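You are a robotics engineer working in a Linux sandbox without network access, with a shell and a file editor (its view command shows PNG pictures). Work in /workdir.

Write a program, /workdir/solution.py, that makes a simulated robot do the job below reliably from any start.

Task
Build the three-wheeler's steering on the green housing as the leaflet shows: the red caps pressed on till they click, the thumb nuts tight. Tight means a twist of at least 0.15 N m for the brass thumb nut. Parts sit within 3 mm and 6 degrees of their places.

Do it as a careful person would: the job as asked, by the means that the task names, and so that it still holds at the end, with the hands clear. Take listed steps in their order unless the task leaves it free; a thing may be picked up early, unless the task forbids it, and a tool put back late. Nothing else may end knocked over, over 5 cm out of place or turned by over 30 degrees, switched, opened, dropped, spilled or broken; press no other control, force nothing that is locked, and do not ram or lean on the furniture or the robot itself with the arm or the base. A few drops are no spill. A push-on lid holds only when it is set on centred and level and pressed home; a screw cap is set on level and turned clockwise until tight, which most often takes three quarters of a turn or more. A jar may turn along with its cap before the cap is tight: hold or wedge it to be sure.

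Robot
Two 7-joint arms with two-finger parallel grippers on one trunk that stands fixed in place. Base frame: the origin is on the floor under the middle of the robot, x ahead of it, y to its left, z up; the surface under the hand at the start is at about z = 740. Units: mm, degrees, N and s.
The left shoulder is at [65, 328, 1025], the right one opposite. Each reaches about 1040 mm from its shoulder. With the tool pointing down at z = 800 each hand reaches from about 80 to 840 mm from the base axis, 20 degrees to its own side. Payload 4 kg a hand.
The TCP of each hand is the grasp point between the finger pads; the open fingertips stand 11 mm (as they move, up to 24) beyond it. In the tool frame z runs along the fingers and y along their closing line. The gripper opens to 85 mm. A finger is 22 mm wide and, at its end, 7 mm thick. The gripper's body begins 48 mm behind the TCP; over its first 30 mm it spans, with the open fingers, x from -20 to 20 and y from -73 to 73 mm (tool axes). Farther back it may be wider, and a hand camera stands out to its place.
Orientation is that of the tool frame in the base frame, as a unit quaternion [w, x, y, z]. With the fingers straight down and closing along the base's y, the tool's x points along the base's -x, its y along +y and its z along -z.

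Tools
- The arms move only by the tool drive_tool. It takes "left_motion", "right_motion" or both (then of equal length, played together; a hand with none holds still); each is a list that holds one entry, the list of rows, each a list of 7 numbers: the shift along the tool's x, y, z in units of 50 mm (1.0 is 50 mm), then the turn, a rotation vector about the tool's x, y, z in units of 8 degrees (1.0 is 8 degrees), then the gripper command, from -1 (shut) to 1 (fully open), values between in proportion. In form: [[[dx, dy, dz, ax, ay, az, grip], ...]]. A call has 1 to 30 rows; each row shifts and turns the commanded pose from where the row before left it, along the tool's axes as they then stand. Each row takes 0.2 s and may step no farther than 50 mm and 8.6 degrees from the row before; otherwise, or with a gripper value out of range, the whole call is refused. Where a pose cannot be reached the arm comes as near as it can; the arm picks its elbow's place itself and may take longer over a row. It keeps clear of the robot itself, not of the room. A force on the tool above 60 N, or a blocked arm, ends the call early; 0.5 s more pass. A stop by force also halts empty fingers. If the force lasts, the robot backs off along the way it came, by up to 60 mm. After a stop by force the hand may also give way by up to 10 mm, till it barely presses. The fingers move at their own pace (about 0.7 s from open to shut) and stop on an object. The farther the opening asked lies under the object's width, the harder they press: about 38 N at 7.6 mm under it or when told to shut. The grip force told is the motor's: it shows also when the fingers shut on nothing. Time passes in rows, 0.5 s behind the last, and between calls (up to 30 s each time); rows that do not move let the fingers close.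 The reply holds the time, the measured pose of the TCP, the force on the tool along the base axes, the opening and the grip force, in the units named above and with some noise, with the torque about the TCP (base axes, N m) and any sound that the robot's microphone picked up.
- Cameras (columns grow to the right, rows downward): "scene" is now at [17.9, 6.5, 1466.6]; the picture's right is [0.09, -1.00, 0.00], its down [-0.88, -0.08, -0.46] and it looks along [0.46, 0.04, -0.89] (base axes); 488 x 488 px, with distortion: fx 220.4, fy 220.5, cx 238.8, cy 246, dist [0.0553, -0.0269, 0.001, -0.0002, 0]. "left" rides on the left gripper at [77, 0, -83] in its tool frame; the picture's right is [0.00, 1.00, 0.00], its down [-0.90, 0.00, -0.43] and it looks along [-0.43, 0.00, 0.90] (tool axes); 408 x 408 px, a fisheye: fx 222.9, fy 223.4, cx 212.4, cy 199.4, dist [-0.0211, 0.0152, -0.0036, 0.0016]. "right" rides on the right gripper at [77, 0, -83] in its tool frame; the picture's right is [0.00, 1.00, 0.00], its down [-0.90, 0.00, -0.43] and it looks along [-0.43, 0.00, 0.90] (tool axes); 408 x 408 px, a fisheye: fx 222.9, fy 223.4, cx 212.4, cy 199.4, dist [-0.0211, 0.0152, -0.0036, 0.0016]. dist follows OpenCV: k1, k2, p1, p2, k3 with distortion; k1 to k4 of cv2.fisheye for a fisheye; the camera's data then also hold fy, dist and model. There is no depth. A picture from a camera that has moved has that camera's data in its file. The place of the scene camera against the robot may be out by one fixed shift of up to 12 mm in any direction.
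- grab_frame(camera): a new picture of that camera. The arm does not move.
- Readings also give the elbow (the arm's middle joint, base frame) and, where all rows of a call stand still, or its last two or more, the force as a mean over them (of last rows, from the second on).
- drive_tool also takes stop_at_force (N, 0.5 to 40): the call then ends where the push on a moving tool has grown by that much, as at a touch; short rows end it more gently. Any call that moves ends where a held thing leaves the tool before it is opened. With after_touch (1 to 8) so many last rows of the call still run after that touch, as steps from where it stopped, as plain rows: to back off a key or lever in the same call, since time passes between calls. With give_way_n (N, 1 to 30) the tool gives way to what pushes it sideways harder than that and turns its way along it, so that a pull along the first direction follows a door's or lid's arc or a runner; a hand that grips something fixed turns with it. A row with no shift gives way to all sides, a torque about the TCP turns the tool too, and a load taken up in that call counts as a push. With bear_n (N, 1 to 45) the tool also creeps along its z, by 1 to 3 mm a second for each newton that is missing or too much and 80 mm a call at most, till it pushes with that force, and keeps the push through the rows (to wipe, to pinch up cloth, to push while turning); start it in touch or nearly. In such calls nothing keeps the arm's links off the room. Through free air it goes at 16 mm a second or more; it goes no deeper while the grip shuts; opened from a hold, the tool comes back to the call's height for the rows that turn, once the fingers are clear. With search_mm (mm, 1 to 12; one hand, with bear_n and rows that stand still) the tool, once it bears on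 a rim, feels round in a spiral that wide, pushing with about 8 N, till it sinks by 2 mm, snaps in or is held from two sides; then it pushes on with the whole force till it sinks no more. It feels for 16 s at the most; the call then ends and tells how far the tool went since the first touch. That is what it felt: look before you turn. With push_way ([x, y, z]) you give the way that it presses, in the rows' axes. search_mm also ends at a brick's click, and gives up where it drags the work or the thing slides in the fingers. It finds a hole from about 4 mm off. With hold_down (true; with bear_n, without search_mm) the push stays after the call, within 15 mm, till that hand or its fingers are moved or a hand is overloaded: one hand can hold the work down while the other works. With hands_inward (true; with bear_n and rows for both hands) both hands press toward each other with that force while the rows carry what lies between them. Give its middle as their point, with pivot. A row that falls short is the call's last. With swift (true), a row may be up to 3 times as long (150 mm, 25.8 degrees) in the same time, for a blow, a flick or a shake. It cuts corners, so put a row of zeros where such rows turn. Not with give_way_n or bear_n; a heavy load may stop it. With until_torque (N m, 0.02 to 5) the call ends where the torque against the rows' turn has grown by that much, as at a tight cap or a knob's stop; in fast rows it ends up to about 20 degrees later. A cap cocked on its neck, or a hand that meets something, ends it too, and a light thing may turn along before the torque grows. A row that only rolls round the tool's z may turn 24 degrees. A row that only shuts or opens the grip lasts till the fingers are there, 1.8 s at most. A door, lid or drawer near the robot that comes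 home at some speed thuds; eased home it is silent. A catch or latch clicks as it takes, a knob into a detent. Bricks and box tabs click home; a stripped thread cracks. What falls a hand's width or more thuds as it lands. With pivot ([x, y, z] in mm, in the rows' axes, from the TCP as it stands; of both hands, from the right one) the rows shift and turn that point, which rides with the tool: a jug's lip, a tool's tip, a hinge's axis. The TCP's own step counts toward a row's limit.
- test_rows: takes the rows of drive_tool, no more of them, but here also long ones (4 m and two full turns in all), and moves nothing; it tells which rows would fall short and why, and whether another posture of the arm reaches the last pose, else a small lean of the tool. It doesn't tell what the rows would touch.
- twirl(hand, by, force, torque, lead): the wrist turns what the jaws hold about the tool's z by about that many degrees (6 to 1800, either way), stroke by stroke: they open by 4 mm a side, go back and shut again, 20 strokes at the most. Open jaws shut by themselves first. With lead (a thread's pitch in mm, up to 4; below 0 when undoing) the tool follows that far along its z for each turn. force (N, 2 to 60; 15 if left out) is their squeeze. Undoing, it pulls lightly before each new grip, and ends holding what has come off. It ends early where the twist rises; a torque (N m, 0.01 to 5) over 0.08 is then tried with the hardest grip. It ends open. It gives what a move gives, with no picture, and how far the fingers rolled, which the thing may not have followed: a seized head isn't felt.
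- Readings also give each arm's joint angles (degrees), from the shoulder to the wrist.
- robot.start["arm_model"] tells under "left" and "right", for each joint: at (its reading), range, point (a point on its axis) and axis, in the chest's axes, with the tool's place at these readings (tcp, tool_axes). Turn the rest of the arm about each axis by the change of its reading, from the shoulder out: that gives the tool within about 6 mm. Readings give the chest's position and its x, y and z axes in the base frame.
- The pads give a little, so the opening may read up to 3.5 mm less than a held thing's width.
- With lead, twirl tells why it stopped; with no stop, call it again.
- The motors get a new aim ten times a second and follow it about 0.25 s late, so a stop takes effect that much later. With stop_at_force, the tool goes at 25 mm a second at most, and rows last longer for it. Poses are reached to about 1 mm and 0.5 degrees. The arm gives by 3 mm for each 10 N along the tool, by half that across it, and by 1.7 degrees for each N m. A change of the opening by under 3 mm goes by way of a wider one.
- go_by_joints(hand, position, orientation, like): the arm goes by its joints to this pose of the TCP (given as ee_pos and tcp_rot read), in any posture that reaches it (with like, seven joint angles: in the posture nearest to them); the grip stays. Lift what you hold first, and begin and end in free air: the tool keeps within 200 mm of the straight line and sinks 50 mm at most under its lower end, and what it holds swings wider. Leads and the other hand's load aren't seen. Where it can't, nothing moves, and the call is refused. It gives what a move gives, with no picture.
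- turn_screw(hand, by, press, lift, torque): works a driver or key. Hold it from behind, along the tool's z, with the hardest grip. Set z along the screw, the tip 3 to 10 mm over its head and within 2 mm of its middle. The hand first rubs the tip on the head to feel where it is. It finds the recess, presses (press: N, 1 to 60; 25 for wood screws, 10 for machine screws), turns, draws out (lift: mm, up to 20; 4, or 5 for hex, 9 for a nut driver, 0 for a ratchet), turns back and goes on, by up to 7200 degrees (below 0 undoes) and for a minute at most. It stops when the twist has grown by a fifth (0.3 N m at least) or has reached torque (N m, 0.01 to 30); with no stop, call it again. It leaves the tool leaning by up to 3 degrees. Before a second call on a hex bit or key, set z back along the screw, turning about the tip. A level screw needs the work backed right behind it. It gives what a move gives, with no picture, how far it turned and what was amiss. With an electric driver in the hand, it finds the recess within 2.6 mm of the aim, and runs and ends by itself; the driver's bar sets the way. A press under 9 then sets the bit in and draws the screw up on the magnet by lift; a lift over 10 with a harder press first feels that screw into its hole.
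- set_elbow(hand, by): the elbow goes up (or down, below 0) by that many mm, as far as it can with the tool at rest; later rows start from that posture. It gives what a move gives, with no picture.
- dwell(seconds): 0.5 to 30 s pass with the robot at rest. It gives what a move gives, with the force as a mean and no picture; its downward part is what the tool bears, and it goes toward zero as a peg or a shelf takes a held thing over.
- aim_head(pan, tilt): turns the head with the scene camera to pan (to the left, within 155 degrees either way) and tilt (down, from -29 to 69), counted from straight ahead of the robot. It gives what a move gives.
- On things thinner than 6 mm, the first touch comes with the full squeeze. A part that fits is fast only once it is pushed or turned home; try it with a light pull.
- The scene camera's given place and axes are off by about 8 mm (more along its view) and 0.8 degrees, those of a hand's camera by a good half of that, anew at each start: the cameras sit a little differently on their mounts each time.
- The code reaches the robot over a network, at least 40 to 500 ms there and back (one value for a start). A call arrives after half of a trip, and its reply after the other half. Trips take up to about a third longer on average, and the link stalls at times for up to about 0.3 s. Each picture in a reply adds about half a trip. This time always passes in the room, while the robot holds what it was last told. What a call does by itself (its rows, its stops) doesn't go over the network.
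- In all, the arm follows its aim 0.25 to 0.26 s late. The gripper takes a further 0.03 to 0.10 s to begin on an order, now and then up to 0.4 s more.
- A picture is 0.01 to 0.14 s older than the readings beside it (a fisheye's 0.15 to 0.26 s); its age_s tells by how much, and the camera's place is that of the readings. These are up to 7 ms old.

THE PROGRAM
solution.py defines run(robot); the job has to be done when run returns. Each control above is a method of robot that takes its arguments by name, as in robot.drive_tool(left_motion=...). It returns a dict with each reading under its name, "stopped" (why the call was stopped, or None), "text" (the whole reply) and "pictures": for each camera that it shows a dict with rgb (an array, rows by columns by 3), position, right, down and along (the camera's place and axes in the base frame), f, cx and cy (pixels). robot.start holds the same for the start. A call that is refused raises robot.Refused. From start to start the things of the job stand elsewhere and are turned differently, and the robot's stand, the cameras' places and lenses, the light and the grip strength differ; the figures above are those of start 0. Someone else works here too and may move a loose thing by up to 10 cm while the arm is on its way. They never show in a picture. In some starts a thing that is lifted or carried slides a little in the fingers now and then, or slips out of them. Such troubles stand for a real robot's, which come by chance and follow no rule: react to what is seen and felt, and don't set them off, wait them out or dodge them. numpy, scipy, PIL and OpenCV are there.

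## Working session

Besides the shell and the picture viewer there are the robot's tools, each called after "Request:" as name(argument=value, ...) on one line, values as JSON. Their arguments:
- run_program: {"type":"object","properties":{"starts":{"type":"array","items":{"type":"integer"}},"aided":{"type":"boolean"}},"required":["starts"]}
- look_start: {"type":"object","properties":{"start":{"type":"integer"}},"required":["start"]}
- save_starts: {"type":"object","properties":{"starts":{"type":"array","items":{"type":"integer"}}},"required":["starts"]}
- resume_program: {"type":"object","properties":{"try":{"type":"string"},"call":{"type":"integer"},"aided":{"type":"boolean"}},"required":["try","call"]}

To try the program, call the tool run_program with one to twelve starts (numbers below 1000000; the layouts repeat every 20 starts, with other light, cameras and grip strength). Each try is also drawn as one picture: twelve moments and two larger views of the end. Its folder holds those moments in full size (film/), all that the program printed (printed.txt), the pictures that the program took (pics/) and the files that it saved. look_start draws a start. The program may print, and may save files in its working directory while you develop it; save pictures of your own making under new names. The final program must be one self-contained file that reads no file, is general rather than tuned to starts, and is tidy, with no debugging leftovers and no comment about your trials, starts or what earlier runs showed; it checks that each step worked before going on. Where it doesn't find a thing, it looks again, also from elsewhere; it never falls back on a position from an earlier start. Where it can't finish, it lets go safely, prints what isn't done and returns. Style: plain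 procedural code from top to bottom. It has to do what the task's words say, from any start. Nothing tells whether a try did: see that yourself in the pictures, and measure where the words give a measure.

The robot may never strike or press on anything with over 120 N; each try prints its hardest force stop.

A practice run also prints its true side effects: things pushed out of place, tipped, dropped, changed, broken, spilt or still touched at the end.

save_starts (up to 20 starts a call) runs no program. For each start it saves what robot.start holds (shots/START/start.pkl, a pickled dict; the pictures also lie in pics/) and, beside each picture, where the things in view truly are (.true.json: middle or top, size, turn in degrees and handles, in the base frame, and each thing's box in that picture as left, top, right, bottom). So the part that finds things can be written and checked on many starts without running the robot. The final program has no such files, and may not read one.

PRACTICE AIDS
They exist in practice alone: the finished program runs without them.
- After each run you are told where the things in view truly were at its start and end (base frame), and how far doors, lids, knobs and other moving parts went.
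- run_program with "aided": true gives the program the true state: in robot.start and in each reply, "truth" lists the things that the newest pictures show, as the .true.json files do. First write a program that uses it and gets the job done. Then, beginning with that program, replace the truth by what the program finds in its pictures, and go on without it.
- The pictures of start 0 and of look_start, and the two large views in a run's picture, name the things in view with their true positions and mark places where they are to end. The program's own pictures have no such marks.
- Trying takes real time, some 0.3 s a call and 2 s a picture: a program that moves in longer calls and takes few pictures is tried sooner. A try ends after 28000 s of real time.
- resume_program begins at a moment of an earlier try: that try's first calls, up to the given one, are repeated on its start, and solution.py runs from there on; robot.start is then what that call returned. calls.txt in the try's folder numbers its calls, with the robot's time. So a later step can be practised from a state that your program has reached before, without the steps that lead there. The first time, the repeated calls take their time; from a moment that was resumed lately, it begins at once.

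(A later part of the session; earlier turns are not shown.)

```bash
cd /workdir && cat src/p4*.py; cat dev/e_pin.py; cat dev/h.py; cat dev/log.py
```

```text
# ---------------------------------------------------------------- pictures

def ramp(value, low, high):
    return np.clip((value - low) / (high - low), 0, 1)


HUES = {"green": (105, 35, 0.25), "pink": (335, 17, 0.3), "blue": (220, 22, 0.3), "teal": (185, 22, 0.3),
        "yellow": (47, 10, 0.61), "orange": (25, 10, 0.6), "brass": (42, 11, 0.58), "red": (3, 12, 0.4)}


def colour_map(view, colour, glints=True):
    """For each pixel, from 0 to 1, how well it has this colour, or may be a glint on such a thing."""
    if colour not in view.maps:
        smooth = cv2.GaussianBlur(view.rgb, (0, 0), 0.6) * view.arm.tint.astype(np.float32) / 255
        hue, vivid, bright = cv2.split(cv2.cvtColor(smooth, cv2.COLOR_RGB2HSV))
        if colour == "black":
            shares = [ramp(bright, 0.3, 0.2) * ramp(vivid + 0.15 * (np.abs(hue - 105) < 40), 0.55, 0.4),
                      ramp(bright, 0.52, 0.42) * ramp(vivid, 0.26, 0.16)]
        elif colour == "silver":
            shares = [ramp(bright, 0.12, 0.2) * ramp(vivid + 0.25 * bright, 0.47, 0.39),
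                      0.55 * ramp(bright, 0.44, 0.34) * ramp(vivid, 0.6, 0.5) * (np.abs(hue - 30) < 25)]
        else:
            middle, spread, least = HUES[colour]
            off = np.abs((hue - middle + 180) % 360 - 180)
            tinged = ramp(off, spread + 3, spread - 3) * ramp(vivid, least - 0.06, least + 0.06)
            shares = [tinged * ramp(bright, 0.2, 0.36), tinged * ramp(bright, 0.1, 0.18)]
            if colour in ("orange", "brass"):
                shares += [ramp(bright, 0.83, 0.91) * ramp(vivid, 0.14, 0.24) * (off < 35), ramp(view.rgb[..., 1], 240, 252)]
            if colour in ("orange", "brass", "yellow"):
                shares.append(ramp(np.abs(hue - 68), 20, 16) * ramp(vivid, least - 0.26, least - 0.16))
            if colour == "orange":
                shares.append(ramp(np.abs(hue - 42), 14, 10) * ramp(vivid, 0.7, 0.8) * ramp(bright, 0.62, 0.52))
            if colour in ("orange", "red"):
                shares.append(ramp(off, spread + 3, spread) * ramp((hue + 90) % 360, 119, 116)
                              * ramp(vivid, 0.2, 0.28) * ramp(bright, 0.35, 0.5))
        view.maps[colour] = shares[0].astype(np.float32), np.max(shares, axis=0).astype(np.float32)
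    return view.maps[colour][glints]


def place_camera(view):
    """Work out where the camera was, from the hand's readings and the camera's mount."""
    back = inverse(view.arm.board)
    view.tool = back @ view.raw_tool
    view.pose = back @ pose_of(view.raw_tool[:3, 3] + view.axes @ view.arm.lens, view.axes @ view.arm.lens_turn)
    view.eye = view.pose[:3, 3]


def take_view(arm):
    picture = state.robot.grab_frame(camera=arm.name)["pictures"][arm.name]
    axes = Rotation.from_matrix(np.array([picture[k] for k in ("right", "down", "along")]).T).as_matrix()
    view = SimpleNamespace(arm=arm, rgb=np.asarray(picture["rgb"], np.float32), maps={}, axes=axes,
                           raw_tool=arm.board @ tool_pose(arm), opening=opening_of(arm),
                           focal=np.array([picture["f"], picture["fy"]]),
                           centre=np.array([picture["cx"], picture["cy"]]), dist=np.array(picture["dist"]))
    if arm.lens is None:
        arm.lens = (np.array(picture["position"]) - view.raw_tool[:3, 3]) @ axes
    place_camera(view)
    return view


def bulge(view, off_axis):
    k1, k2, k3, k4 = view.dist
    square = off_axis ** 2
    return 1 + square * (k1 + square * (k2 + square * (k3 + square * k4)))


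def project(view, points):
    local = (points - view.eye) @ view.pose[:3, :3]
    radius = np.hypot(local[..., 0], local[..., 1]) + 1e-9
    off_axis = np.minimum(np.arctan2(radius, local[..., 2]), 1.4)
    return view.centre + view.focal * local[..., :2] * (off_axis * bulge(view, off_axis) / radius)[..., None]


def rays(view, pixels):
    flat = (pixels - view.centre) / view.focal
    radius = off_axis = np.linalg.norm(flat, axis=-1, keepdims=True) + 1e-9
    for _ in range(4):
        off_axis = radius / bulge(view, off_axis)
    return np.concatenate([flat / radius * np.sin(off_axis), np.cos(off_axis)], -1) @ view.pose[:3, :3].T


def sample(image, pixels, how=cv2.INTER_LINEAR):
    return cv2.remap(image, pixels.astype(np.float32), None, how)


def in_sight(view, points, things):
    """Which points the picture shows, clear of its rim, of the hand and of these things."""
    half = view.rgb.shape[0] / 2
    seen = np.linalg.norm(project(view, points) - half, axis=1) < half - 4
    things = things + [(solid, view.tool) for solid in hand_solids(view.opening)[:2]]
    seen[seen] = ~hidden(view.eye, points[seen], things)
    return seen


# ---------------------------------------------------------------- fitting outlines

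def outline(view, solid, pose, spacing):
    """Points on the solid's outline as this camera sees it, and the outline's direction there."""
    points = apply(pose, solid.points)
    local = (points - view.eye) @ up_turn(points.mean(0) - view.eye).T
    flat = local[:, :2] / np.maximum(local[:, 2:], 1) * view.focal[0]
    hulls = [start + cv2.convexHull(flat[start:start + len(lump)].astype(np.float32), returnPoints=False)[:, 0]
             for start, lump in zip(solid.starts, solid.lumps)]
    a, b = np.concatenate(hulls), np.concatenate([piece for hull in hulls for piece in (hull[1:], hull[:1])])
    sides = flat[b] - flat[a]
    lengths = np.hypot(sides[:, 0], sides[:, 1]) + 1e-9
    ends = np.cumsum(lengths)
    along = np.arange(spacing / 2, min(ends[-1], 5000), spacing)
    k = np.searchsorted(ends, along)
    share = ((ends[k] - along) / lengths[k])[:, None]
    if len(hulls) > 1:
        spots = local[a[k]] * share + local[b[k]] * (1 - share)
        spots = spots[:, :2] / np.maximum(spots[:, 2:], 1) * view.focal[0]
        outward = sides[:, ::-1] * [1, -1] / lengths[:, None]
        firsts = np.cumsum([0] + [len(hull) for hull in hulls[:-1]])
        outside = np.maximum.reduceat(spots @ outward.T - np.sum(flat[a] * outward, axis=1), firsts, axis=1)
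        alone = (outside < 1).sum(1) < 2
        k, share = k[alone], share[alone]
    return points[a[k]] * share + points[b[k]] * (1 - share), unit(points[b[k]] - points[a[k]])


def match_edges(view, looks, pose, things, reach):
    """Seek the picture's edge across each outline point, up to `reach` pixels to either side.

    Each row holds the point (3), how its shift moves it outward in the picture (3), how far
    outward the edge lies, and whether there is one.
    """
    rows = [np.zeros((0, 8))]
    for colour, solid in looks:
        points, ways = outline(view, solid, pose, 2.0 if reach < 4 else 3.5)
        seen = in_sight(view, points, things + [(other, pose) for _, other in looks if other is not solid])
        if not seen.any():
            continue
        points, ways = points[seen], ways[seen]
        pixels = project(view, points)
        change = project(view, points[:, None] + 0.1 * np.eye(3)) * 10 - pixels[:, None] * 10
        along = unit(np.einsum("nk,nkp->np", ways, change))
        outward = along[:, ::-1] * [1, -1]
        steps = np.arange(-reach - 3, reach + 3.1, 0.5)
        line = pixels[:, None] + outward[:, None] * steps[:, None]
        profile = sum(sample(view.rgb, line + along[:, None] * d, cv2.INTER_CUBIC) for d in (-0.5, 0.5))
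        contrast = np.linalg.norm(gaussian_filter1d(profile, 1.0, axis=1, order=1), axis=2)
        own = sample(colour_map(view, colour), line)
        drop = np.maximum(own[:, 3:-9], own[:, :-12]) - np.minimum(own[:, 9:-3], own[:, 12:])
        before, here, after = contrast[:, 5:-7], contrast[:, 6:-6], contrast[:, 7:-5]
        merit = (here * drop * (drop > 0.3) * (here >= before) * (here >= after)
                 * np.exp(-0.5 * (steps[6:-6] / reach) ** 2))
        best = np.arange(len(points)), merit.argmax(1)
        fine = 0.25 * (before - after)[best] / np.minimum((before - 2 * here + after)[best], -1e-6)
        rows.append(np.c_[points, np.einsum("nkp,np->nk", change, outward),
                          steps[6:-6][best[1]] + np.clip(fine, -0.3, 0.3), merit[best] > 2])
    return np.vstack(rows)


def edge_equations(edges, centre, reach):
    """Weighted linear equations for the shift and the turn about `centre` that close the misfits."""
    weight = edges[:, 7] / np.sqrt(1 + (edges[:, 6] / max(0.5, reach / 3)) ** 2)
    slopes = np.c_[edges[:, 3:6], np.radians(np.cross(edges[:, :3] - centre, edges[:, 3:6]))]
    return slopes * weight[:, None], edges[:, 6] * weight


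def judge(views, looks, pose, things):
    """A pose with the share of its visible outline that has an edge, and the evidence in sum."""
    edges = np.vstack([match_edges(view, looks, pose, things, 2) for view in views])
    matched = np.sum(edges[:, 7] * np.exp(-0.5 * (edges[:, 6] / 0.9) ** 2))
    return SimpleNamespace(pose=pose, share=matched / max(len(edges), 12), evidence=matched - 0.4 * len(edges))


def fit(views, looks, pose, things, slack, reaches=(6, 4, 3, 2, 2), axes=np.eye(3)):
    """Move a pose until its outline lies on the pictures' edges, and judge it.

    `slack` tells how far it may well be off, along the three axes and about them.
    """
    to_board = np.kron(np.eye(2), axes) * slack
    moved = np.zeros(6)
    for reach in reaches:
        edges = np.vstack([match_edges(view, looks, pose, things, reach) for view in views])
        centre = apply(pose, looks[0][1].middles[0])
        for _ in range(3):
            slopes, misfits = edge_equations(edges, centre, reach)
            slopes = slopes @ to_board
            step = np.linalg.solve(slopes.T @ slopes + np.eye(6), slopes.T @ misfits - moved)
            moved += step
            shift, roll = np.split(to_board @ step, 2)
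            edges[:, 6] -= np.sum(edges[:, 3:6] * (shift + np.cross(np.radians(roll), edges[:, :3] - centre)), axis=1)
            pose = shifted(turned_about(pose, centre, turn(roll)), shift)
    return judge(views, looks, pose, things)


def best_fit(views, looks, guesses, things, slack, reaches):
    """Fit from many guesses in the first views, and carry on with the better ones in all views."""
    fits = sorted((fit(views[:3], looks, guess, things, slack, reaches) for guess in guesses), key=by_evidence)
    return max((fit(views, looks, found.pose, things, slack) for found in fits[-3:]), key=by_evidence)


def by_evidence(found):
    return found.evidence


# ---------------------------------------------------------------- the housing and the cameras' mounts

CAMERA_PLACE, CAMERA_WAY = np.array([77, 0, -83]), np.array([-0.43, 0, 0.903])
HOUSING_LOOKS = [("green", DECK)]
LYING = np.array([10, 10, 5, 0.01, 0.01, 20])
FREE = np.array([10, 10, 5, 15, 15, 20])


def spot_housing():
    """Roughly where the housing is in the base frame: the head camera's largest bright green patch."""
    for pan, tilt in ((0, 52), (25, 52), (-25, 52), (0, 35)):
        state.reading = state.robot.aim_head(pan=pan, tilt=tilt)
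        picture = state.robot.grab_frame(camera="scene")["pictures"]["scene"]
        red, green, blue = cv2.split(cv2.GaussianBlur(np.asarray(picture["rgb"], np.float32), (0, 0), 1))
        mask = ((green > 1.2 * red) & (green > 1.7 * blue) & (green > 30)).astype(np.uint8)
        _, _, stats, middles = cv2.connectedComponentsWithStats(mask)
        lens = np.array([[picture["f"], 0, picture["cx"]], [0, picture["fy"], picture["cy"]], [0, 0, 1]])
        for k in 1 + np.argsort(-stats[1:, cv2.CC_STAT_AREA]):
            u, v = cv2.undistortPoints(middles[k].reshape(1, 1, 2), lens, np.array(picture["dist"])).ravel()
            ray = np.array([u, v, 1]) @ [picture["right"], picture["down"], picture["along"]]
            depth = (740 - TABLE_Z - picture["position"][2]) / ray[2]
            area = stats[k, cv2.CC_STAT_AREA] * (depth / picture["f"]) ** 2 / abs(ray[2])
            if depth > 0 and 14000 < area < 34000:
                return np.array(picture["position"]) + depth * ray + 22 * X
    return None


def camera_pose(target, away, heading, pitch):
    """The tool's pose whose camera looks at the target from this far, heading this way and pitched down."""
    rotation = turn(Z, heading) @ turn(Y, 115.5 + pitch)
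    return pose_of(target - rotation @ (CAMERA_PLACE + away * CAMERA_WAY), rotation)


def look(arm, target, away, heading, pitch, past=(), others=()):
    """A view of the target, from the nearest place to the wished one that is clear and in reach.

    If it can, the camera sees past the things in `past`, and from another side than in the `others`.
    """
    things, target = surroundings(), np.array(target, float)
    changes = np.array([(dh, dp, da) for dh in range(-180, 180, 15) for dp in range(-30, 50, 8) for da in (0, 40, 90, 160)])
    poses = np.array([camera_pose(target, away + da, heading + dh, pitch + dp) for dh, dp, da in changes])
    eyes = poses[:, :3] @ [*CAMERA_PLACE, 1]
    poor = hidden(target + 2 * Z, eyes, past, 0)
    for view in others:
        poor |= unit(eyes - target) @ unit(view.eye - target) > 0.965
    for pose in poses[np.argsort(np.abs(changes) @ [1 / 2, 1, 1 / 3] + 70 * poor, kind="stable")]:
        if strain(arm, pose) < 0.8 and min(clearance(s, pose, things, 100 * Z) for s in hand_solids(85)) > 18:
            arm.opening = 85.0
            travel(arm, pose)
            break
    return take_view(arm)


def patches(view, colour, mask=True):
    """The picture's patches of a colour, as the ray through each one's middle and its solid angle."""
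    _, _, stats, middles = cv2.connectedComponentsWithStats(((colour_map(view, colour, False) > 0.5) & mask).astype(np.uint8))
    return [(ray, area / view.focal[0] ** 2) for ray, area in zip(rays(view, middles[1:]), stats[1:, cv2.CC_STAT_AREA])
            if ray[2] < -0.4 and area > 12]


def at_height(view, ray, height):
    return view.eye + ray * (height - view.eye[2]) / ray[..., 2:]


def balance_colours(arm, views):
    """Take the board's bare wood as the measure of this camera's brightness and colour cast."""
    wood = np.array([[x, y * s, BOARD_Z] for x in range(-100, 170, 20) for y in range(105, 185, 15) for s in SIDES])
    seen = [sample(view.rgb, project(view, wood)[None])[0][in_sight(view, wood, [(DECK, np.eye(4))])] for view in views]
    arm.tint = np.array([150, 125, 92]) / np.median(np.vstack(seen), axis=0)
    for view in views:
        view.maps.clear()


def adjust_mount(arm, views):
    """Fit the board's frame and the camera's true mount together to the housing's outline."""
    things = [(FITTINGS, np.eye(4)), (BOARD, np.eye(4))]
    for reach in (14, 10, 6, 4, 3, 2, 2, 2):
        slopes, misfits = [0.2 * np.eye(10)], [np.zeros(10)]
        for view in views:
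            place_camera(view)
            edges = match_edges(view, HOUSING_LOOKS, np.eye(4), things, reach)
            of_housing, misfit = edge_equations(edges, np.zeros(3), reach)
            of_camera, _ = edge_equations(edges, view.eye, reach)
            slopes.append(np.c_[of_housing[:, [0, 1, 2, 5]], -of_camera @ np.kron(np.eye(2), view.axes)])
            misfits.append(misfit)
        step = np.linalg.lstsq(np.vstack(slopes), np.hstack(misfits), rcond=None)[0]
        set_board(arm, pose_of(step[:3], turn(Z, step[3])))
        arm.lens, arm.lens_turn = arm.lens + step[4:7], turn(step[7:]) @ arm.lens_turn
    for view in views:
        place_camera(view)
    return judge(views, HOUSING_LOOKS, np.eye(4), things).share > 0.5


def calibrate(arm):
    """Take views all round the housing and over the table; none are given if the housing is not found."""
    views = [look(arm, (0, 0, 0), away, -arm.side * heading, pitch)
             for away, heading, pitch in ((240, 90, 85), (210, 90, 42), (210, 135, 65), (220, 190, 95), (230, 250, 80))]
    balance_colours(arm, views)
    green = patches(views[0], "green")
    if not green:
        return []
    middle = at_height(views[0], max(green, key=lambda patch: patch[1])[0], 0)
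    guesses = [pose_of(middle, turn(Z, yaw)) @ pose_of(10 * X) for yaw in range(-45, 46, 15)]
    set_board(arm, best_fit(views[:1], HOUSING_LOOKS, guesses, [], [20, 20, 20, 0, 0, 30], (16, 12, 5)).pose)
    if not adjust_mount(arm, views):
        return []
    views += overview(arm)
    return views if adjust_mount(arm, views) else []


def overview(arm):
    """Views that cover this arm's half of the table."""
    return [look(arm, (x, y * arm.side, TABLE_Z), 330, 180, pitch)
            for x, y, pitch in ((40, 200, 92), (40, 420, 92), (-150, 420, 66), (-150, 170, 66))]


def wake(robot):
    state.robot, state.reading = robot, robot.start
    state.cloth, state.sounds, state.hand_solids = [], [], {}
    state.housing, state.parts = np.eye(4), leaflet_order()
    state.arms = {1: make_arm("left", 1), -1: make_arm("right", -1)}


exec(open('/workdir/dev/h.py').read())
out=[]
for pat in sys.argv[1].split(','):
  for r in sorted(glob.glob('/workdir/runs/'+pat)):
    load2(os.path.basename(r)); done=set()
    for m in D['marks']:
        p=state.parts[m['part']]; pv=D['views'][m['n']]
        if p.name!='cap' or pv['opening']>60 or m['part'] in done: continue
        v=view_at(pv['call'])
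        if p.pose is None or distance(p.pose, shifted(state.housing@p.goal,(p.entry+14)*Z))>6: continue
        ts=[t for t in v.truth if 'rod' in t['name']]
        if not ts: continue
        done.add(m['part'])
        for n,q in enumerate(state.parts): q.fitted=n<m['part']
        move_housing(m['housing']); rod=state.parts[7]; t=ts[0]; eye=np.array([0,p.goal[1,3],0])
        true=t['c']+turn(Z,t['yaw']+90-turn_vector(v.arm.board[:3,:3])[2])@eye
        before=apply(rod.pose,eye)
        f=fit([v],rod.looks,state.housing@rod.goal,screens(rod),[0.3,2,0.2,0,0,0.2],(4,3,2,2))
        old=min(track_pins([v]),key=lambda tip:abs(tip[1]-eye[1]))
        out.append(np.r_[f.share,f.evidence,((state.housing@p.goal)[:3,3]-true)[:2],(before-true)[:2],(apply(f.pose,eye)-true)[:2],(old-true)[:2]])
a=np.array(out); print(len(a),'share,ev | nominal | stored rod | rod fit | old'); print(a.mean(0)); print(a.std(0)); print(a.min(0)); print(a.max(0))
import pickle, json, glob, sys, time, os
for _f in sorted(glob.glob('/workdir/src/p*.py')): exec(compile(open(_f).read(), _f, 'exec'))
np.set_printoptions(suppress=True, precision=2, linewidth=170)
def boot(s):
    st = pickle.load(open(f'/workdir/shots/{s%20}/start.pkl', 'rb'))
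    wake(SimpleNamespace(start=st, aim_head=lambda **k: st, grab_frame=lambda **k: st))
def pngview(f):
    p = json.load(open(f[:-4] + '.json')); arm = state.arms[1 if 'left' in f else -1]
    axes = Rotation.from_matrix(np.array([p[k] for k in ("right", "down", "along")]).T).as_matrix()
    R = axes @ Rotation.from_matrix(np.array([[0, 1, 0], [-.903, 0, -.43], [-.43, 0, .903]])).as_matrix()
    raw = pose_of(np.array(p['position']) - R @ [77, 0, -83], R)
    v = SimpleNamespace(arm=arm, rgb=cv2.imread(f)[..., ::-1].astype(np.float32), maps={}, axes=axes, raw_tool=raw, opening=85,
        focal=np.array([p['f'], p['fy']]), centre=np.array([p['cx'], p['cy']]), dist=np.array(p['dist']))
    if arm.lens is None: arm.lens = (np.array(p["position"]) - raw[:3, 3]) @ axes
    place_camera(v); return v
def draw(view, items, things=[], sc=2, crop=None, text=''):
    im = cv2.resize(np.ascontiguousarray(view.rgb[..., ::-1]).astype(np.uint8), None, fx=sc, fy=sc, interpolation=cv2.INTER_CUBIC)
    for looks, pose in items:
        e = match_edges(view, looks, pose, things, 2)
        for p, ok, d in zip(project(view, e[:, :3]), e[:, 7], e[:, 6]):
            cv2.circle(im, tuple(np.round((p + .5) * sc - .5).astype(int).tolist()), 1 if sc > 2 else 0, (255, 255, 0) if ok and abs(d) < 1 else (255, 0, 255), -1)
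    if crop:
        looks, pose = items[0]; c = (project(view, apply(pose, looks[0][1].middles[0])) + .5) * sc
        im = cv2.getRectSubPix(im, (int(crop * sc), int(crop * sc)), (float(c[0]), float(c[1])))
    cv2.putText(im, text, (3, 12), 0, .4, (255, 255, 255), 1)
    return im
def sheet(ims, cols, f='/workdir/pics/m.png'):
    h = max(i.shape[0] for i in ims); w = max(i.shape[1] for i in ims)
    ims = [cv2.copyMakeBorder(i, 0, h - i.shape[0], 0, w - i.shape[1], 0) for i in ims]
    while len(ims) % cols: ims.append(ims[0] * 0)
    cv2.imwrite(f, np.vstack([np.hstack(ims[i:i + cols]) for i in range(0, len(ims), cols)]))
def load(run):
    d = pickle.load(open(f'{run}/data.pkl', 'rb')); boot(int(run.split('start')[1]))
    state.arms = d['arms']; vs = []
    for p in d['views']:
        v = SimpleNamespace(**p); v.arm = state.arms[v.side]; v.rgb = v.rgb.astype(np.float32); v.maps = {}; place_camera(v); vs.append(v)
    for a in state.arms.values(): balance_colours(a, [v for v in vs if v.arm is a and v.tag == 'cal']); adjust_mount(a, [v for v in vs if v.arm is a and v.tag in ('cal','over')]); [place_camera(v) for v in vs]
    for t in d['truth']: t['c'] = apply(inverse(state.arms[1].board), t['centre'])
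    return vs, d['truth']
RUNS = sorted(glob.glob('/workdir/runs/011*'))
def raw(v, sc=1, text=''): return draw(v, [], sc=sc, text=text)
def note(*a): pass
def mark(*a): pass
def delta(frame, a, b): return np.r_[(b[:3, 3] - a[:3, 3]) @ frame[:3, :3], turn_vector(b[:3, :3] @ a[:3, :3].T) @ frame[:3, :3]]
def load2(run):
    """views of a logged run, pictures loaded lazily by view(n)"""
    global D, RUN
    RUN = glob.glob(f'/workdir/runs/{run}')[-1]
    D = pickle.load(open(f'{RUN}/data.pkl', 'rb')); boot(int(RUN.split('start')[1]))
    state.arms, state.cloth, state.housing = D['arms'], D['cloth'], D['housing']
    for p, (pose, fitted) in zip(state.parts, D['parts']): p.pose, p.fitted = pose, fitted
    D['files'] = sorted([f for f in glob.glob(f'{RUN}/pics/*.png') if not os.path.basename(f).startswith('000_')], key=lambda f: int(os.path.basename(f).split('_')[0]))
    return D
def view_at(call, restore=True):
    p = min(D['views'], key=lambda v: abs(v['call'] - call))
    v = SimpleNamespace(**p); v.arm = state.arms[v.side]; v.maps = {}; v.n = [q is p for q in D['views']].index(True)
    v.rgb = cv2.imread(D['files'][v.pic - 1])[..., ::-1].astype(np.float32); place_camera(v)
    if restore:
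        state.housing = v.housing
        for part, pose in zip(state.parts, v.poses): part.pose = pose
    for t in v.truth: t['c'] = apply(inverse(v.arm.board), t['centre'])
    return v
def marked(call, sc=3, crop=130):
    v = view_at(call); ms = [m for m in D['marks'] if m['n'] == v.n]
    if not ms: return raw(v, text=str(v.call))
    m = ms[-1]; state.housing = m['housing']
    for part, pose in zip(state.parts, m['poses']): part.pose = pose
    p = state.parts[m['part']]
    return draw(v, [(p.looks, p.pose)], screens(p), sc=sc, crop=crop, text=str(v.call))


# ---- development logging (not part of the final program)
import pickle, time, os, copy
np.set_printoptions(suppress=True, precision=1, linewidth=200)
DEV = SimpleNamespace(f=open('log.txt', 'w', buffering=1), calls=0, truth=[], views=[], marks=[], pics=0)
def fmt(a):
    if isinstance(a, (float, np.floating)): return f'{a:.2f}'
    if isinstance(a, tuple): return '(' + ' '.join(map(fmt, a)) + ')'
    return str(a)
def note(*a): print(f"{state.reading['time']:7.1f} #{DEV.calls}", *map(fmt, a), file=DEV.f)
def delta(frame, a, b): return np.r_[(b[:3, 3] - a[:3, 3]) @ frame[:3, :3], turn_vector(b[:3, :3] @ a[:3, :3].T) @ frame[:3, :3]]
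def compare(part):
    if part.pose is None: return note('  ?', part.name, 'MISSING')
    q = part.solid.points; c = apply(part.pose, (q.min(0) + q.max(0)) / 2); arm = nearest_arm(c)
    ts = [(apply(inverse(arm.board), t['centre']), t) for t in DEV.truth if part.name in t['name']]
    extra = ()
    if ts:
        tc, t = min(ts, key=lambda x: np.linalg.norm(x[0] - c)); extra = ('truth', tc, 'err', c - tc, 'tilt', t['tilt'], 'yaw', t['yaw'])
    note('  ?', part.name, c, 'tilt', round(np.degrees(np.arccos(np.clip(part.pose[2, 2], -1, 1)))), part.pose[2, :3], *extra)
def mark(view, part):
    if holding(view.arm):
        q = part.solid.points; c = apply(part.pose, (q.min(0) + q.max(0)) / 2)
        ts = [(apply(inverse(view.arm.board), t['centre']), t) for t in DEV.last if part.name in t['name']]
        if ts:
            tc, t = min(ts, key=lambda x: np.linalg.norm(x[0] - c))
            note('  intool', part.name, apply(inverse(view.tool), tc), 'err', (c - tc) @ view.tool[:3, :3], 'tilt', round(np.degrees(np.arccos(np.clip(part.pose[2, 2], -1, 1)))), t['tilt'])
    DEV.marks.append(dict(n=view.n, part=[p is part for p in state.parts].index(True), poses=[p.pose for p in state.parts], housing=state.housing))
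def snapshot():
    return dict(arms=state.arms, cloth=state.cloth, housing=state.housing, parts=[(p.pose, p.fitted) for p in state.parts], calls=DEV.calls)
def dump():
    pickle.dump(dict(snapshot(), views=DEV.views, marks=DEV.marks), open('data.pkl', 'wb'))
def checkpoint(part):
    k = [p is part for p in state.parts].index(True); note('checkpoint', k)
    pickle.dump(snapshot(), open(f'cp{k}.pkl', 'wb')); dump()
class Spy:
    def __init__(self, robot): self.r = robot; self.start = robot.start; self.Refused = robot.Refused
    def __getattr__(self, name):
        def call(**kw):
            DEV.calls += 1
            r = getattr(self.r, name)(**kw)
            if name == 'grab_frame':
                DEV.pics += 1
                new = [t for t in r.get('truth', []) if 'tilt' in t]
                for n in {t['name'] for t in new}:
                    mine = [t for t in new if t['name'] == n]; old = [t for t in DEV.truth if t['name'] == n]
                    old = [o for o in old if all(np.linalg.norm(np.subtract(o['centre'], t['centre'])) > 10 for t in mine)]
                    DEV.truth = [t for t in DEV.truth if t['name'] != n] + (mine + old)[:2]
                DEV.last = new
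            else:
                heard = [l for l in r['text'].splitlines() if l.startswith('heard')]
                if heard or (r['stopped'] and 'as much as was asked' not in r['stopped'] and 'it sank and' not in r['stopped']): note('   !', name, heard, (r['stopped'] or '')[:90], r['left_ft_force'], r['right_ft_force'])
            return r
        return call
_take_view = take_view
def take_view(arm):
    v = _take_view(arm); v.n = len(DEV.views)
    DEV.views.append(dict(side=arm.side, call=DEV.calls, pic=DEV.pics, truth=DEV.last, poses=[p.pose for p in state.parts], housing=state.housing, **{k: getattr(v, k) for k in ('axes', 'raw_tool', 'opening', 'focal', 'centre', 'dist')}))
    return v
_examine = examine
def examine(part, place, *a):
    ok = _examine(part, place, *a); note('examined', part.name, place, ok); return ok
_run = run
def run(robot):
    try: _run(Spy(robot))
    finally: dump(); note('END cpu', time.process_time())
```

```bash
cd /workdir && cat src/p3*.py src/p2*.py
```

```text
# ---------------------------------------------------------------- the arms

def make_arm(name, side):
    """Work out the arm's measures by turning the maker's model to its zero posture."""
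    model = state.robot.start["arm_model"][name]
    moved, points, axes = pose_of(state.robot.start["chest position"]), [], []
    for at, point, axis in zip(model["at"], model["point"], model["axis"]):
        points.append(apply(moved, point))
        axes.append(moved[:3, :3] @ axis)
        moved = moved @ turned_about(np.eye(4), np.array(point), turn(unit(axis), -at))
    heights = [points[1][2], points[3][2], points[5][2], apply(moved, model["tcp"])[2]]
    arm = SimpleNamespace(name=name, side=side, shoulder=np.array([*points[0][:2], heights[0]]),
                          links=np.diff(heights), signs=np.sign(np.sum(axes, axis=1)),
                          board=np.eye(4), opening=85.0, lens=None, lens_turn=np.eye(3), tint=np.ones(3))
    arm.aim = tool_pose(arm)
    arm.home = pose_of([340, 340 * side, 1000], turn(Z, -130 * side) @ turn(Y, 180))
    return arm


def tool_pose(arm):
    w, x, y, z = state.reading[arm.name + "_tcp_rot"]
    rotation = Rotation.from_quat([x, y, z, w]).as_matrix()
    return inverse(arm.board) @ pose_of(state.reading[arm.name + "_ee_pos"], rotation)


def opening_of(arm):
    return state.reading[arm.name + "_opening"]


def joints_of(arm):
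    return np.array(state.reading[arm.name + "_joint angles"]) * arm.signs


def set_board(arm, board):
    """Take `board`, a pose in the present frame, as the board's frame from now on."""
    arm.board = arm.board @ board
    arm.aim, arm.home = inverse(board) @ arm.aim, inverse(board) @ arm.home


def wrist_from_shoulder(arm, poses):
    return poses[..., :3, 3] - poses[..., :3, 2] * arm.links[2] - apply(inverse(arm.board), arm.shoulder)


def joints_for(arm, poses):
    """The joint angles that reach a pose, or each of many, with the elbow straight up."""
    upper, fore, _ = arm.links
    wrist = wrist_from_shoulder(arm, poses) @ arm.board[:3, :3].T
    span = np.clip(np.linalg.norm(wrist, axis=-1), 150, upper + fore - 0.1)
    swing = np.arctan2(wrist[..., 1], wrist[..., 0])
    lean = np.arccos(unit(wrist)[..., 2]) - np.arccos((upper ** 2 + span ** 2 - fore ** 2) / (2 * upper * span))
    bend = np.arccos((span ** 2 - upper ** 2 - fore ** 2) / (2 * upper * fore))
    hinge = np.stack([-np.sin(swing), np.cos(swing), 0 * swing], -1)
    forearm = np.stack([np.cos(swing) * np.sin(lean + bend), np.sin(swing) * np.sin(lean + bend), np.cos(lean + bend)], -1)
    m = np.stack([np.cross(hinge, forearm), hinge, forearm], -2) @ arm.board[:3, :3] @ poses[..., :3, :3]
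    return np.degrees([swing, lean, 0 * swing, bend, np.arctan2(m[..., 1, 2], m[..., 0, 2]),
                       np.arccos(np.clip(m[..., 2, 2], -1, 1)), np.arctan2(-m[..., 2, 1], m[..., 2, 0])])


def pose_for(arm, joints):
    pose = pose_of(arm.shoulder)
    for joint, axis, length in zip(joints, (Z, Y) * 4, (0, 0, arm.links[0], 0, arm.links[1], 0, arm.links[2])):
        pose = pose @ pose_of(length * Z, turn(axis, joint))
    return inverse(arm.board) @ pose @ pose_of(rotation=turn(Z, 180))


def strain(arm, poses):
    """0 for a pose in easy reach, up to 1 near the limits, infinite beyond them.

    The limits are those of the joints, and the room left to the trunk, the other arm and the wall.
    """
    q = joints_for(arm, poses)
    room = [q[3] - 13, 138 - q[3], 115 - abs(q[4]), q[5] - 14, 112 - q[5], (158 - abs(q[6])) / 2]
    for behind in (0, arm.links[2]):
        place = poses[..., :3, 3] - behind * poses[..., :3, 2]
        x, y, _ = np.moveaxis(apply(arm.board, place), -1, 0)
        room += [(arm.side * y + 70 + 0.8 * np.maximum(x - 340, 0)) / 6, (x - 170) / 3]
    room = np.min(room + [WALL_Y - 80 - place[..., 1]], axis=0)
    return np.where(room < 0, np.inf, np.clip(1 - room / 18, 0, 1))


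def within_reach(arm, pose):
    """The pose, drawn level toward the shoulder as far as the arm's length asks."""
    wrist = wrist_from_shoulder(arm, pose)
    level = np.sqrt(max((arm.links[0] + arm.links[1] - 8) ** 2 - wrist[2] ** 2, 1))
    return shifted(pose, -unit(wrist * [1, 1, 0]) * max(0, np.hypot(*wrist[:2]) - level))


def nearest_arm(place):
    return min(state.arms.values(), key=lambda arm: np.linalg.norm(apply(arm.board, place) - arm.shoulder))


def drive(arm, poses, step=45.0, pause=0, openings=None, **options):
    """Move through these poses in straight lines. False if the robot stopped on the way."""
    rows, aims = [], [arm.aim]
    for pose, opening in zip(poses, openings or [arm.opening] * len(poses)):
        start = aims[-1]
        shift, roll = pose[:3, 3] - start[:3, 3], turn_vector(start[:3, :3].T @ pose[:3, :3])
        count = int(max(np.linalg.norm(shift) / step, np.linalg.norm(roll) / 8.4)) + 1
        for _ in range(count):
            move = shift @ aims[-1][:3, :3] / count
            rows.append([*move / 50, *roll / count / 8, np.clip(opening / 42.5 - 1, -1, 1)])
            aims.append(aims[-1] @ pose_of(move, turn(roll / count)))
        arm.opening = opening
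    rows += [[0] * 6 + rows[-1][6:]] * pause
    aims += aims[-1:] * pause
    for first in range(0, len(rows), 30):
        motion = {arm.name + "_motion": [np.array(rows[first:first + 30], float).tolist()]}
        state.reading = state.robot.drive_tool(**motion, **options)
        state.sounds += [line for line in state.reading["text"].splitlines() if line.startswith("heard")]
        arm.aim, now = aims[min(first + 30, len(rows))], tool_pose(arm)
        if "lies on the row's line" in (state.reading["stopped"] or ""):
            way = unit(arm.aim[:3, 3] - aims[first][:3, 3])
            arm.aim = shifted(arm.aim, way * (way @ (now[:3, 3] - arm.aim[:3, 3])))
        astray = distance(arm.aim, now) > 9 or angle(arm.aim, now) > 3
        if astray or distance(aims[0], now) > 60 or "bear_n" in options or "measured one" in (state.reading["stopped"] or ""):
            arm.aim = now
        if astray or state.reading["stopped"]:
            return False
    return True


def set_fingers(arm, opening):
    drive(arm, [arm.aim], openings=[float(np.clip(opening, 0, 85))])


def feel(arm, shift, force=5.0, step=4.0):
    """Shift the hand slowly. False if it touched something on the way."""
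    return drive(arm, [shifted(arm.aim, shift)], step, stop_at_force=force)


def press(arm, force, depth=0, **options):
    """Bear straight down with this force, long enough to sink by this depth."""
    drive(arm, [arm.aim], pause=2 + int(depth / 2), bear_n=force, push_way=(-arm.aim[2, :3]).tolist(), **options)


def settle(arm, pose, tolerance=0.35):
    """Correct the aim until the measured TCP is at the pose; the joints stick a little."""
    for _ in range(5):
        now = tool_pose(arm)
        error = pose[:3, 3] - now[:3, 3]
        if np.hypot(*error[:2]) < tolerance and abs(error[2]) < tolerance + 0.3 and angle(pose, now) < 0.5:
            return
        gain = 1.0 if np.linalg.norm(error) > 1.5 else 0.7
        roll = turn_vector(pose[:3, :3] @ now[:3, :3].T) * (angle(pose, now) > 0.4)
        if not drive(arm, [pose_of(arm.aim[:3, 3] + gain * error, turn(roll) @ arm.aim[:3, :3])], 5, stop_at_force=8):
            return


def set_posture(arm, pose):
    """Go to a pose in free air by the joints, ending with the elbow straight up."""
    target = arm.board @ pose
    x, y, z, w = Rotation.from_matrix(target[:3, :3]).as_quat().tolist()
    try:
        state.reading = state.robot.go_by_joints(
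            hand=arm.name, position=target[:3, 3].tolist(), orientation=[w, x, y, z],
            like=(joints_for(arm, pose) * arm.signs).tolist())
    except state.robot.Refused:
        return False
    arrived = distance(tool_pose(arm), pose) < 3
    arm.aim = pose if arrived else tool_pose(arm)
    return arrived


def elbow_room(arm):
    return WALL_Y - apply(inverse(arm.board), state.reading[arm.name + "_elbow"])[1]


def raise_elbow(arm):
    """The elbow drifts sideways as the hand turns; bring it back up, and sooner if it nears the wall."""
    if elbow_room(arm) < 135 and joints_of(arm)[2] < -8:
        note("tuck", elbow_room(arm), joints_of(arm)[2])  #D
        if set_posture(arm, arm.aim):
            note("tucked", elbow_room(arm), joints_of(arm)[2])  #D
            return
    elif abs(joints_of(arm)[2]) < 25:
        return
    state.reading = state.robot.set_elbow(hand=arm.name, by=300)
    drive(arm, [arm.aim], pause=2)
    note("elbow", joints_of(arm)[2], elbow_room(arm))  #D


def follow(arm, way, step):
    """Drive along a way through free air, in stages so short that the elbow cannot drift into the wall."""
    while way:
        count = max(int((elbow_room(arm) - 75) / 15), 3)
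        if not drive(arm, way[:count], step, pause=2):
            return False
        raise_elbow(arm)
        way = way[count:]
    return True


def swing(arm, start, end):
    """Poses along an even turn of the joints, never sinking below the straight line."""
    q0, q1 = joints_for(arm, start), joints_for(arm, end)
    count = int(max(np.abs(q1 - q0).max() / 7.5, distance(start, end) / 40)) + 1
    path = []
    for share in np.arange(1, count) / count:
        pose = pose_for(arm, q0 + share * (q1 - q0))
        pose[2, 3] = start[2, 3] + share * (end[2, 3] - start[2, 3])
        path.append(within_reach(arm, pose))
    return path + [end]


def holding(arm):
    return arm.opening == 0 and opening_of(arm) > 2.5


def travel(arm, goal, held=None):
    """Bring the hand, and the part it holds, to a pose in free air by the lowest clear way."""
    other = state.arms[-arm.side]
    if goal is not arm.home and distance(other.aim, other.home) > 30:
        travel(other, other.home)
    things = surroundings(held)
    load = [(solid, np.eye(4)) for solid in hand_solids(max(arm.opening, opening_of(arm)))]
    load += [(held.solid, held.hold)] if held else []
    best = None
    for height, front in [(z, x) for z in (TABLE_Z, 40, 70, 100, 130, 160, 200, 240) for x in (400, 140, 60)]:
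        lifted = [within_reach(arm, shifted(pose, max(0, height - pose[2, 3]) * Z)) for pose in (arm.aim, goal)]
        ends = [shifted(pose, min(0, front - pose[0, 3]) * X) for pose in lifted]
        path = [lifted[0], ends[0], *swing(arm, *ends), lifted[1]]
        room = min(clearance(solid, pose @ at, things, (after @ at - pose @ at)[:3, 3])
                   for pose, after in zip(path, path[1:]) for solid, at in load)
        if best is None or room > best[0] + 1:
            best = room, [arm.aim, *path, goal]
        if room > 13:
            break
    if best[0] < 8: note("TIGHT:", best[0], arm.aim[:3, 3], goal[:3, 3])  #D
    way = [pose for before, pose in zip(best[1], best[1][1:]) if not np.allclose(before, pose, atol=1e-3)]
    if follow(arm, way or [goal], 30 if held else 45):
        return True
    note("TRAVEL FAILED", goal[:3, 3], goal[:3, 2], distance(goal, tool_pose(arm)), angle(goal, tool_pose(arm)), joints_of(arm), joints_for(arm, goal))  #D
    if held and not holding(arm):
        return False
    feel(arm, within_reach(arm, shifted(arm.aim, max(0, 170 - arm.aim[2, 3]) * Z))[:3, 3] - arm.aim[:3, 3], 15)
    above = within_reach(arm, shifted(goal, max(0, 170 - goal[2, 3]) * Z))
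    return set_posture(arm, above) and drive(arm, [goal], 30, pause=2)


# ---------------------------------------------------------------- the parts

def new_grasp(pose, width, cost, kind="plain"):
    """A grasp, as the tool's pose in the part's frame, the width gripped and how little it is liked."""
    return SimpleNamespace(pose=pose, width=width, cost=cost, kind=kind)


def grasps_at(tip, approach, closing, width, cost=0.0, kind="plain"):
    """The two grasps, camera to either side, that put the middle of the fingertips at this point."""
    place = np.asarray(tip, float) - approach * fingertip(width)
    return [new_grasp(pose_of(place, np.array([np.cross(y, approach), y, approach]).T), width, cost, kind)
            for y in (closing, -closing)]


def makeshift(grasps):
    """The grasps tipped sideways, slid across or made shallower: good only for fetching a part to a better spot."""
    changes = [turned_about(np.eye(4), 19 * Z, turn(X, 13 * s)) for s in SIDES]
    changes += [pose_of([x, 0, z]) for x, z in ((8, 0), (-8, 0), (0, -3), (8, -3), (-8, -3))]
    return [new_grasp(grasp.pose @ change, grasp.width, grasp.cost + 11, "makeshift")
            for grasp in grasps for change in changes]


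def leaning_grasps(closing, width, floors, leans, slides=(0,), inset=4.0, cost=0.0):
    """Grasps from above, leaning about the closing line, whose pads reach down to one of the floors."""
    grasps = []
    for lean in sorted({s * lean for lean in leans for s in SIDES}):
        approach, across = turn(closing, lean) @ -Z, np.cross(closing, Z)
        edge = 11 * np.sign(lean) * turn(closing, lean) @ across
        corner = np.sign(lean) * np.interp(abs(lean), (0, 15, 45), (11, inset, 0)) * across
        for rank, floor in enumerate(floors):
            for slide in slides:
                grasps += grasps_at(corner + floor * Z + slide * across - edge, approach, closing, width,
                                    cost + abs(lean) / 30 + 0.4 * rank + abs(slide) / 8)
    return grasps


def lying_grasps(up, closing, width, floor, leans=(0, 15), at=0):
    """Grasps from above, centred `at` along the part's axis, for a part that lies with this direction up."""
    frame = pose_of(at * Z, up_turn(up).T)
    return [new_grasp(frame @ grasp.pose, width, grasp.cost + 2)
            for grasp in leaning_grasps(up_turn(up) @ closing, width, (floor,), leans)]


def toppled_grasps(radius, height, waist, corners):
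    """Grasps for a round part that lies on its side or on its head; `waist` is the middle of its widest piece.

    Those at 45 degrees turn it over by a quarter; their pads reach out to `corners`, given as (x, z).
    """
    grasps = (lying_grasps(X, Y, 2 * radius, -5.5, at=waist) + lying_grasps(X, Z, height, -3, (0,))
              + lying_grasps(-Z, Y, 2 * radius, 1 - height / 2))
    for x, z in corners:
        approach = unit([1, 0, np.sign(z)])
        grasps += grasps_at([x, 0, z] - 11 * approach, approach, Y, 2 * radius, 1.5)
    return grasps


def clear_of(solid, grasps):
    """The grasps whose open hand does not touch the part itself."""
    return [grasp for grasp in grasps
            if all(gap(piece, grasp.pose, solid, np.eye(4)) > 1 for piece in hand_solids(grasp.width + 10))]


def new_part(name, looks, solid, goal, entry, grasps, rests, turns, lean, short=0):
    """A part, as its colours with their outlines, its bulk and its place on the housing.

    It begins to go in `entry` above that place, held at most `lean` from the vertical, and is
    let go `short` of it. `rests` are its directions that can point up when it lies loose,
    `turns` leave it the same.
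    """
    return SimpleNamespace(name=name, looks=looks, solid=solid, goal=pose_of(goal), entry=entry, lean=lean, short=short,
                           grasps=clear_of(solid, grasps), rests=rests, turns=np.array([pose_of(rotation=r) for r in turns]),
                           pose=None, hold=None, misses=0, fast=False, fitted=False)


HALF_TURNS = [np.eye(3), turn(Z, 180), turn(X, 180), turn(Y, 180)]
SPINS = [turn(Z, a) for a in range(0, 360, 15)]
DEEP_GRIP = 12


def reflector():
    grasps = (leaning_grasps(Y, 40, (0.5, 4), (0, 15, 30), inset=6)
              + leaning_grasps(X, 7, (0.5, 4), (0, 15, 30, 45), (0, 10, -10), 9, cost=0.3)
              + lying_grasps(X, Y, 40, -2.7) + lying_grasps(X, Z, 28, -2.7, (0, 15, 30))
              + lying_grasps(Y, X, 7, 0, (0, 30)) + lying_grasps(Y, Z, 28, 0, (0, 30)))
    for height in (6, 9):
        approach = unit([1, 0, -1])
        grasps += grasps_at([2.5, 0, height] - 11 * unit([1, 0, 1]), approach, Y, 40, 5)
    return new_part("reflector", [("orange", solid_of(bevelled(3.35, 19.6, 13.8)))],
                    solid_of(box(-3.5, 3.5, -20, 20, -14, 14)), (-77.7, 0, 14), 12, grasps, (Z, X, Y), HALF_TURNS, 35)


def block(side):
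    grasps = (leaning_grasps(Y, 26, (0.5,), (0, 15, 30, 45), (0, 5, -5), 7)
              + leaning_grasps(X, 16, (0.5,), (0, 15, 30, 45), (0, 5, -5, 10.5, -10.5), 9) + lying_grasps(Y, X, 16, 0))
    return new_part("block", [("yellow", solid_of(bevelled(7.75, 12.7, 7.75)))],
                    solid_of(box(-8, 8, -13, 13, -8, 8)), (-50, 18 * side, 8), 7, grasps, (Z, Y),
                    [turn(Y, a) @ half for a in (0, 90) for half in HALF_TURNS], 47)


def bush(side):
    grasps = leaning_grasps(Y, 20.5, (-7, -1.2), (0, 15, 45), inset=3) + grasps_at(3 * X, X, Z, 4, 4)
    return new_part("bush", [("silver", solid_of(cylinder(0, 0, 10.2, -1.9, 1.9)))],
                    solid_of(cylinder(0, 0, 10.3, -2, 2, 12)), (0, 68 * side, 2), 42, grasps, (Z, X),
                    [flip @ spin for flip in HALF_TURNS[::2] for spin in SPINS], 20, 6)


def knuckle(side):
    wheel = tyre(48 * side, 12)
    body = [cylinder(0, 0, 10.7, 0.2, 23.8), cylinder(0, 12, 6.8, 8 * side, 38 * side, 16)[:, [0, 2, 1]],
            np.vstack([cylinder(-50.2, 0, 6.7, 6.8, 13.9), box(-9, -8, -6.7, 6.7, 6.8, 13.9)])]
    pin = cylinder(-50, 0, 3, 14, 28, 12)
    grasps = []
    for around in range(0, 360, 15):
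        outward, sideways = turn(Y, around) @ Z, turn(Z, around) @ X
        for radius, cost, kind in ((DEEP_GRIP, 0, "deep"), (22, 0.5, "plain")):
            grasps += grasps_at([0, 48 * side, 12] + radius * outward, -outward, Y, 24, cost, kind)
        if sideways[1] * side < -0.1:
            grasps += grasps_at(12 * Z - 9 * sideways, -sideways, Z, 24, 2)
            for x, y in ((-29, 0), (-19, -2 * side)):
                grasps += grasps_at([x, y, 10.3] - 5 * sideways, -sideways, Z, 7, 2)
    rests = [unit(up) * [1, side, 1] for up in ([0, 57, 82], [-58, 57, 58], [-78, 63, 0], [-58, 57, -58], [0, 57, -82], -Y)]
    return new_part("knuckle", [("pink", solid_of(wheel)), ("black", solid_of(*body)), ("silver", solid_of(pin))],
                    solid_of(wheel[::2], *body, pin), (0, 68 * side, 4), 38, grasps, rests, [np.eye(3)], 62)


def rod():
    tongue = np.vstack([box(-6, 6, -4, 4, -12, 0), box(-6, 6, -2.7, 2.7, -14.8, 0)])
    lumps = [box(-6.7, 6.7, -62, 62, 0, 5), box(-4.6, 4.6, -13.8, 13.8, 5, 20), tongue,
             cylinder(0, 68, 9, -0.2, 5.2), cylinder(0, -68, 9, -0.2, 5.2)]
    grasps = (leaning_grasps(X, 10, (7,), (0, 15, 30, 45), inset=9, cost=8)
              + leaning_grasps(Y, 28, (7, 10), (0, 15, 30, 45), inset=5))
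    for lean, x, z, width in ((45, 4.6, 9.2, 28), (90, -0.8, 17.5, 28), (105, -2.8, 20.5, 28), (135, -1, -9.5, 8)):
        for s in SIDES:
            grasps += grasps_at([x * s, 0, z], turn(Y, lean * s) @ -Z, Y, width, 3)
    return new_part("rod", [("silver", solid_of(*lumps))], solid_of(*lumps), (-50, 0, 18), 15, grasps,
                    (Z, X, unit([1, 0, -0.29]), -Z), HALF_TURNS[:2], 47)


def cap(side):
    grasps = leaning_grasps(Y, 15, (-4, -2), (0, 15, 45)) + toppled_grasps(7.5, 12, 0, ((6.3, -9.5), (10.8, 5)))
    return new_part("cap", [("red", solid_of(cylinder(0, 0, 7.2, -5.9, 5)))],
                    solid_of(cylinder(0, 0, 7.4, -6, 6, 12)), (-50, 68 * side, 29), 10, grasps, (Z, X, -Z), SPINS, 7)


def plate():
    grasps = leaning_grasps(X, 32, (-8, -2.8), (0, 15, 30, 45), inset=10)
    grasps += leaning_grasps(X, 32, (-7.5, -2.8), (0, 15, 30), (20, -20), 10, cost=8)
    return new_part("plate", [("blue", solid_of(bevelled(15.8, 81.7, 4.2)))],
                    solid_of(box(-16, 16, -82, 82, -4, 4)), (0, 0, 32.7), 18.5, grasps, (Z, X), HALF_TURNS, 47)


def nut(side):
    lumps = [cylinder(0, 0, 12.2, -2.2, 6.3), cylinder(0, 0, 7, -6.3, -2.2)]
    grasps = leaning_grasps(Y, 24, (-5,), (0, 15, 45)) + toppled_grasps(12, 12.6, 2, ((11, -7), (13.5, 5.3)))
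    return new_part("nut", [("brass", solid_of(*lumps))], solid_of(*lumps), (0, 32 * side, 43), 10.5, grasps,
                    (Z, X, -Z), SPINS, 7, 6)


def leaflet_order():
    return [reflector(), *map(block, SIDES), *map(bush, SIDES), *map(knuckle, SIDES), rod(),
            *map(cap, SIDES), plate(), *map(nut, SIDES)]


def is_large(part):
    return np.ptp(part.solid.points) > 60


def middle_of(part):
    return apply(part.pose, part.looks[0][1].middles[0])


def radius_of(part):
    return np.linalg.norm(part.solid.points - part.looks[0][1].middles[0], axis=1).max()


def lowest(part, pose):
    return apply(pose, part.solid.points)[:, 2].min()


def ground(place):
    """The height of what would bear a small thing put down here."""
    top = TABLE_Z
    for bounds in np.vstack([BOARD.bounds, DECK.bounds]):
        height = bounds[BEARINGS[:, 2].argmax()]
        if (BEARINGS @ [place[0], place[1], height - 1] <= bounds).all():
            top = max(top, height)
    return top
```

```bash
cd /workdir && export OMP_NUM_THREADS=1 OPENBLAS_NUM_THREADS=1 && sed -i 's/rod=state.parts\[7\]/rd=state.parts[7]/; s/apply(rod.pose/apply(rd.pose/; s/rod.looks/rd.looks/; s/@rod.goal/@rd.goal/; s/screens(rod)/screens(rd)/' dev/e_pin.py && timeout 550 python3 dev/e_pin.py '015*,019*,022*'; cat /tmp/mc/out | tail; ps aux | grep mc.py | head -3
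```

```text
66 share,ev | nominal | stored rod | rod fit | old
[ 0.78 81.56 -0.01 -0.07  0.15  0.3   0.09 -0.02  0.56 -0.5 ]
[ 0.1  29.12  0.7  74.93  0.69 74.93  0.7  74.85  0.99 75.26]
[   0.56   14.46   -2.48 -137.8    -1.69 -136.59   -1.98 -137.12   -1.76 -138.79]
[  0.92 121.39   1.89 137.44   2.78 136.94   2.54 136.57   3.1  139.47]
agent     7817  0.0  0.0   4320  2648 ?        S    23:03   0:00 grep mc.py
```

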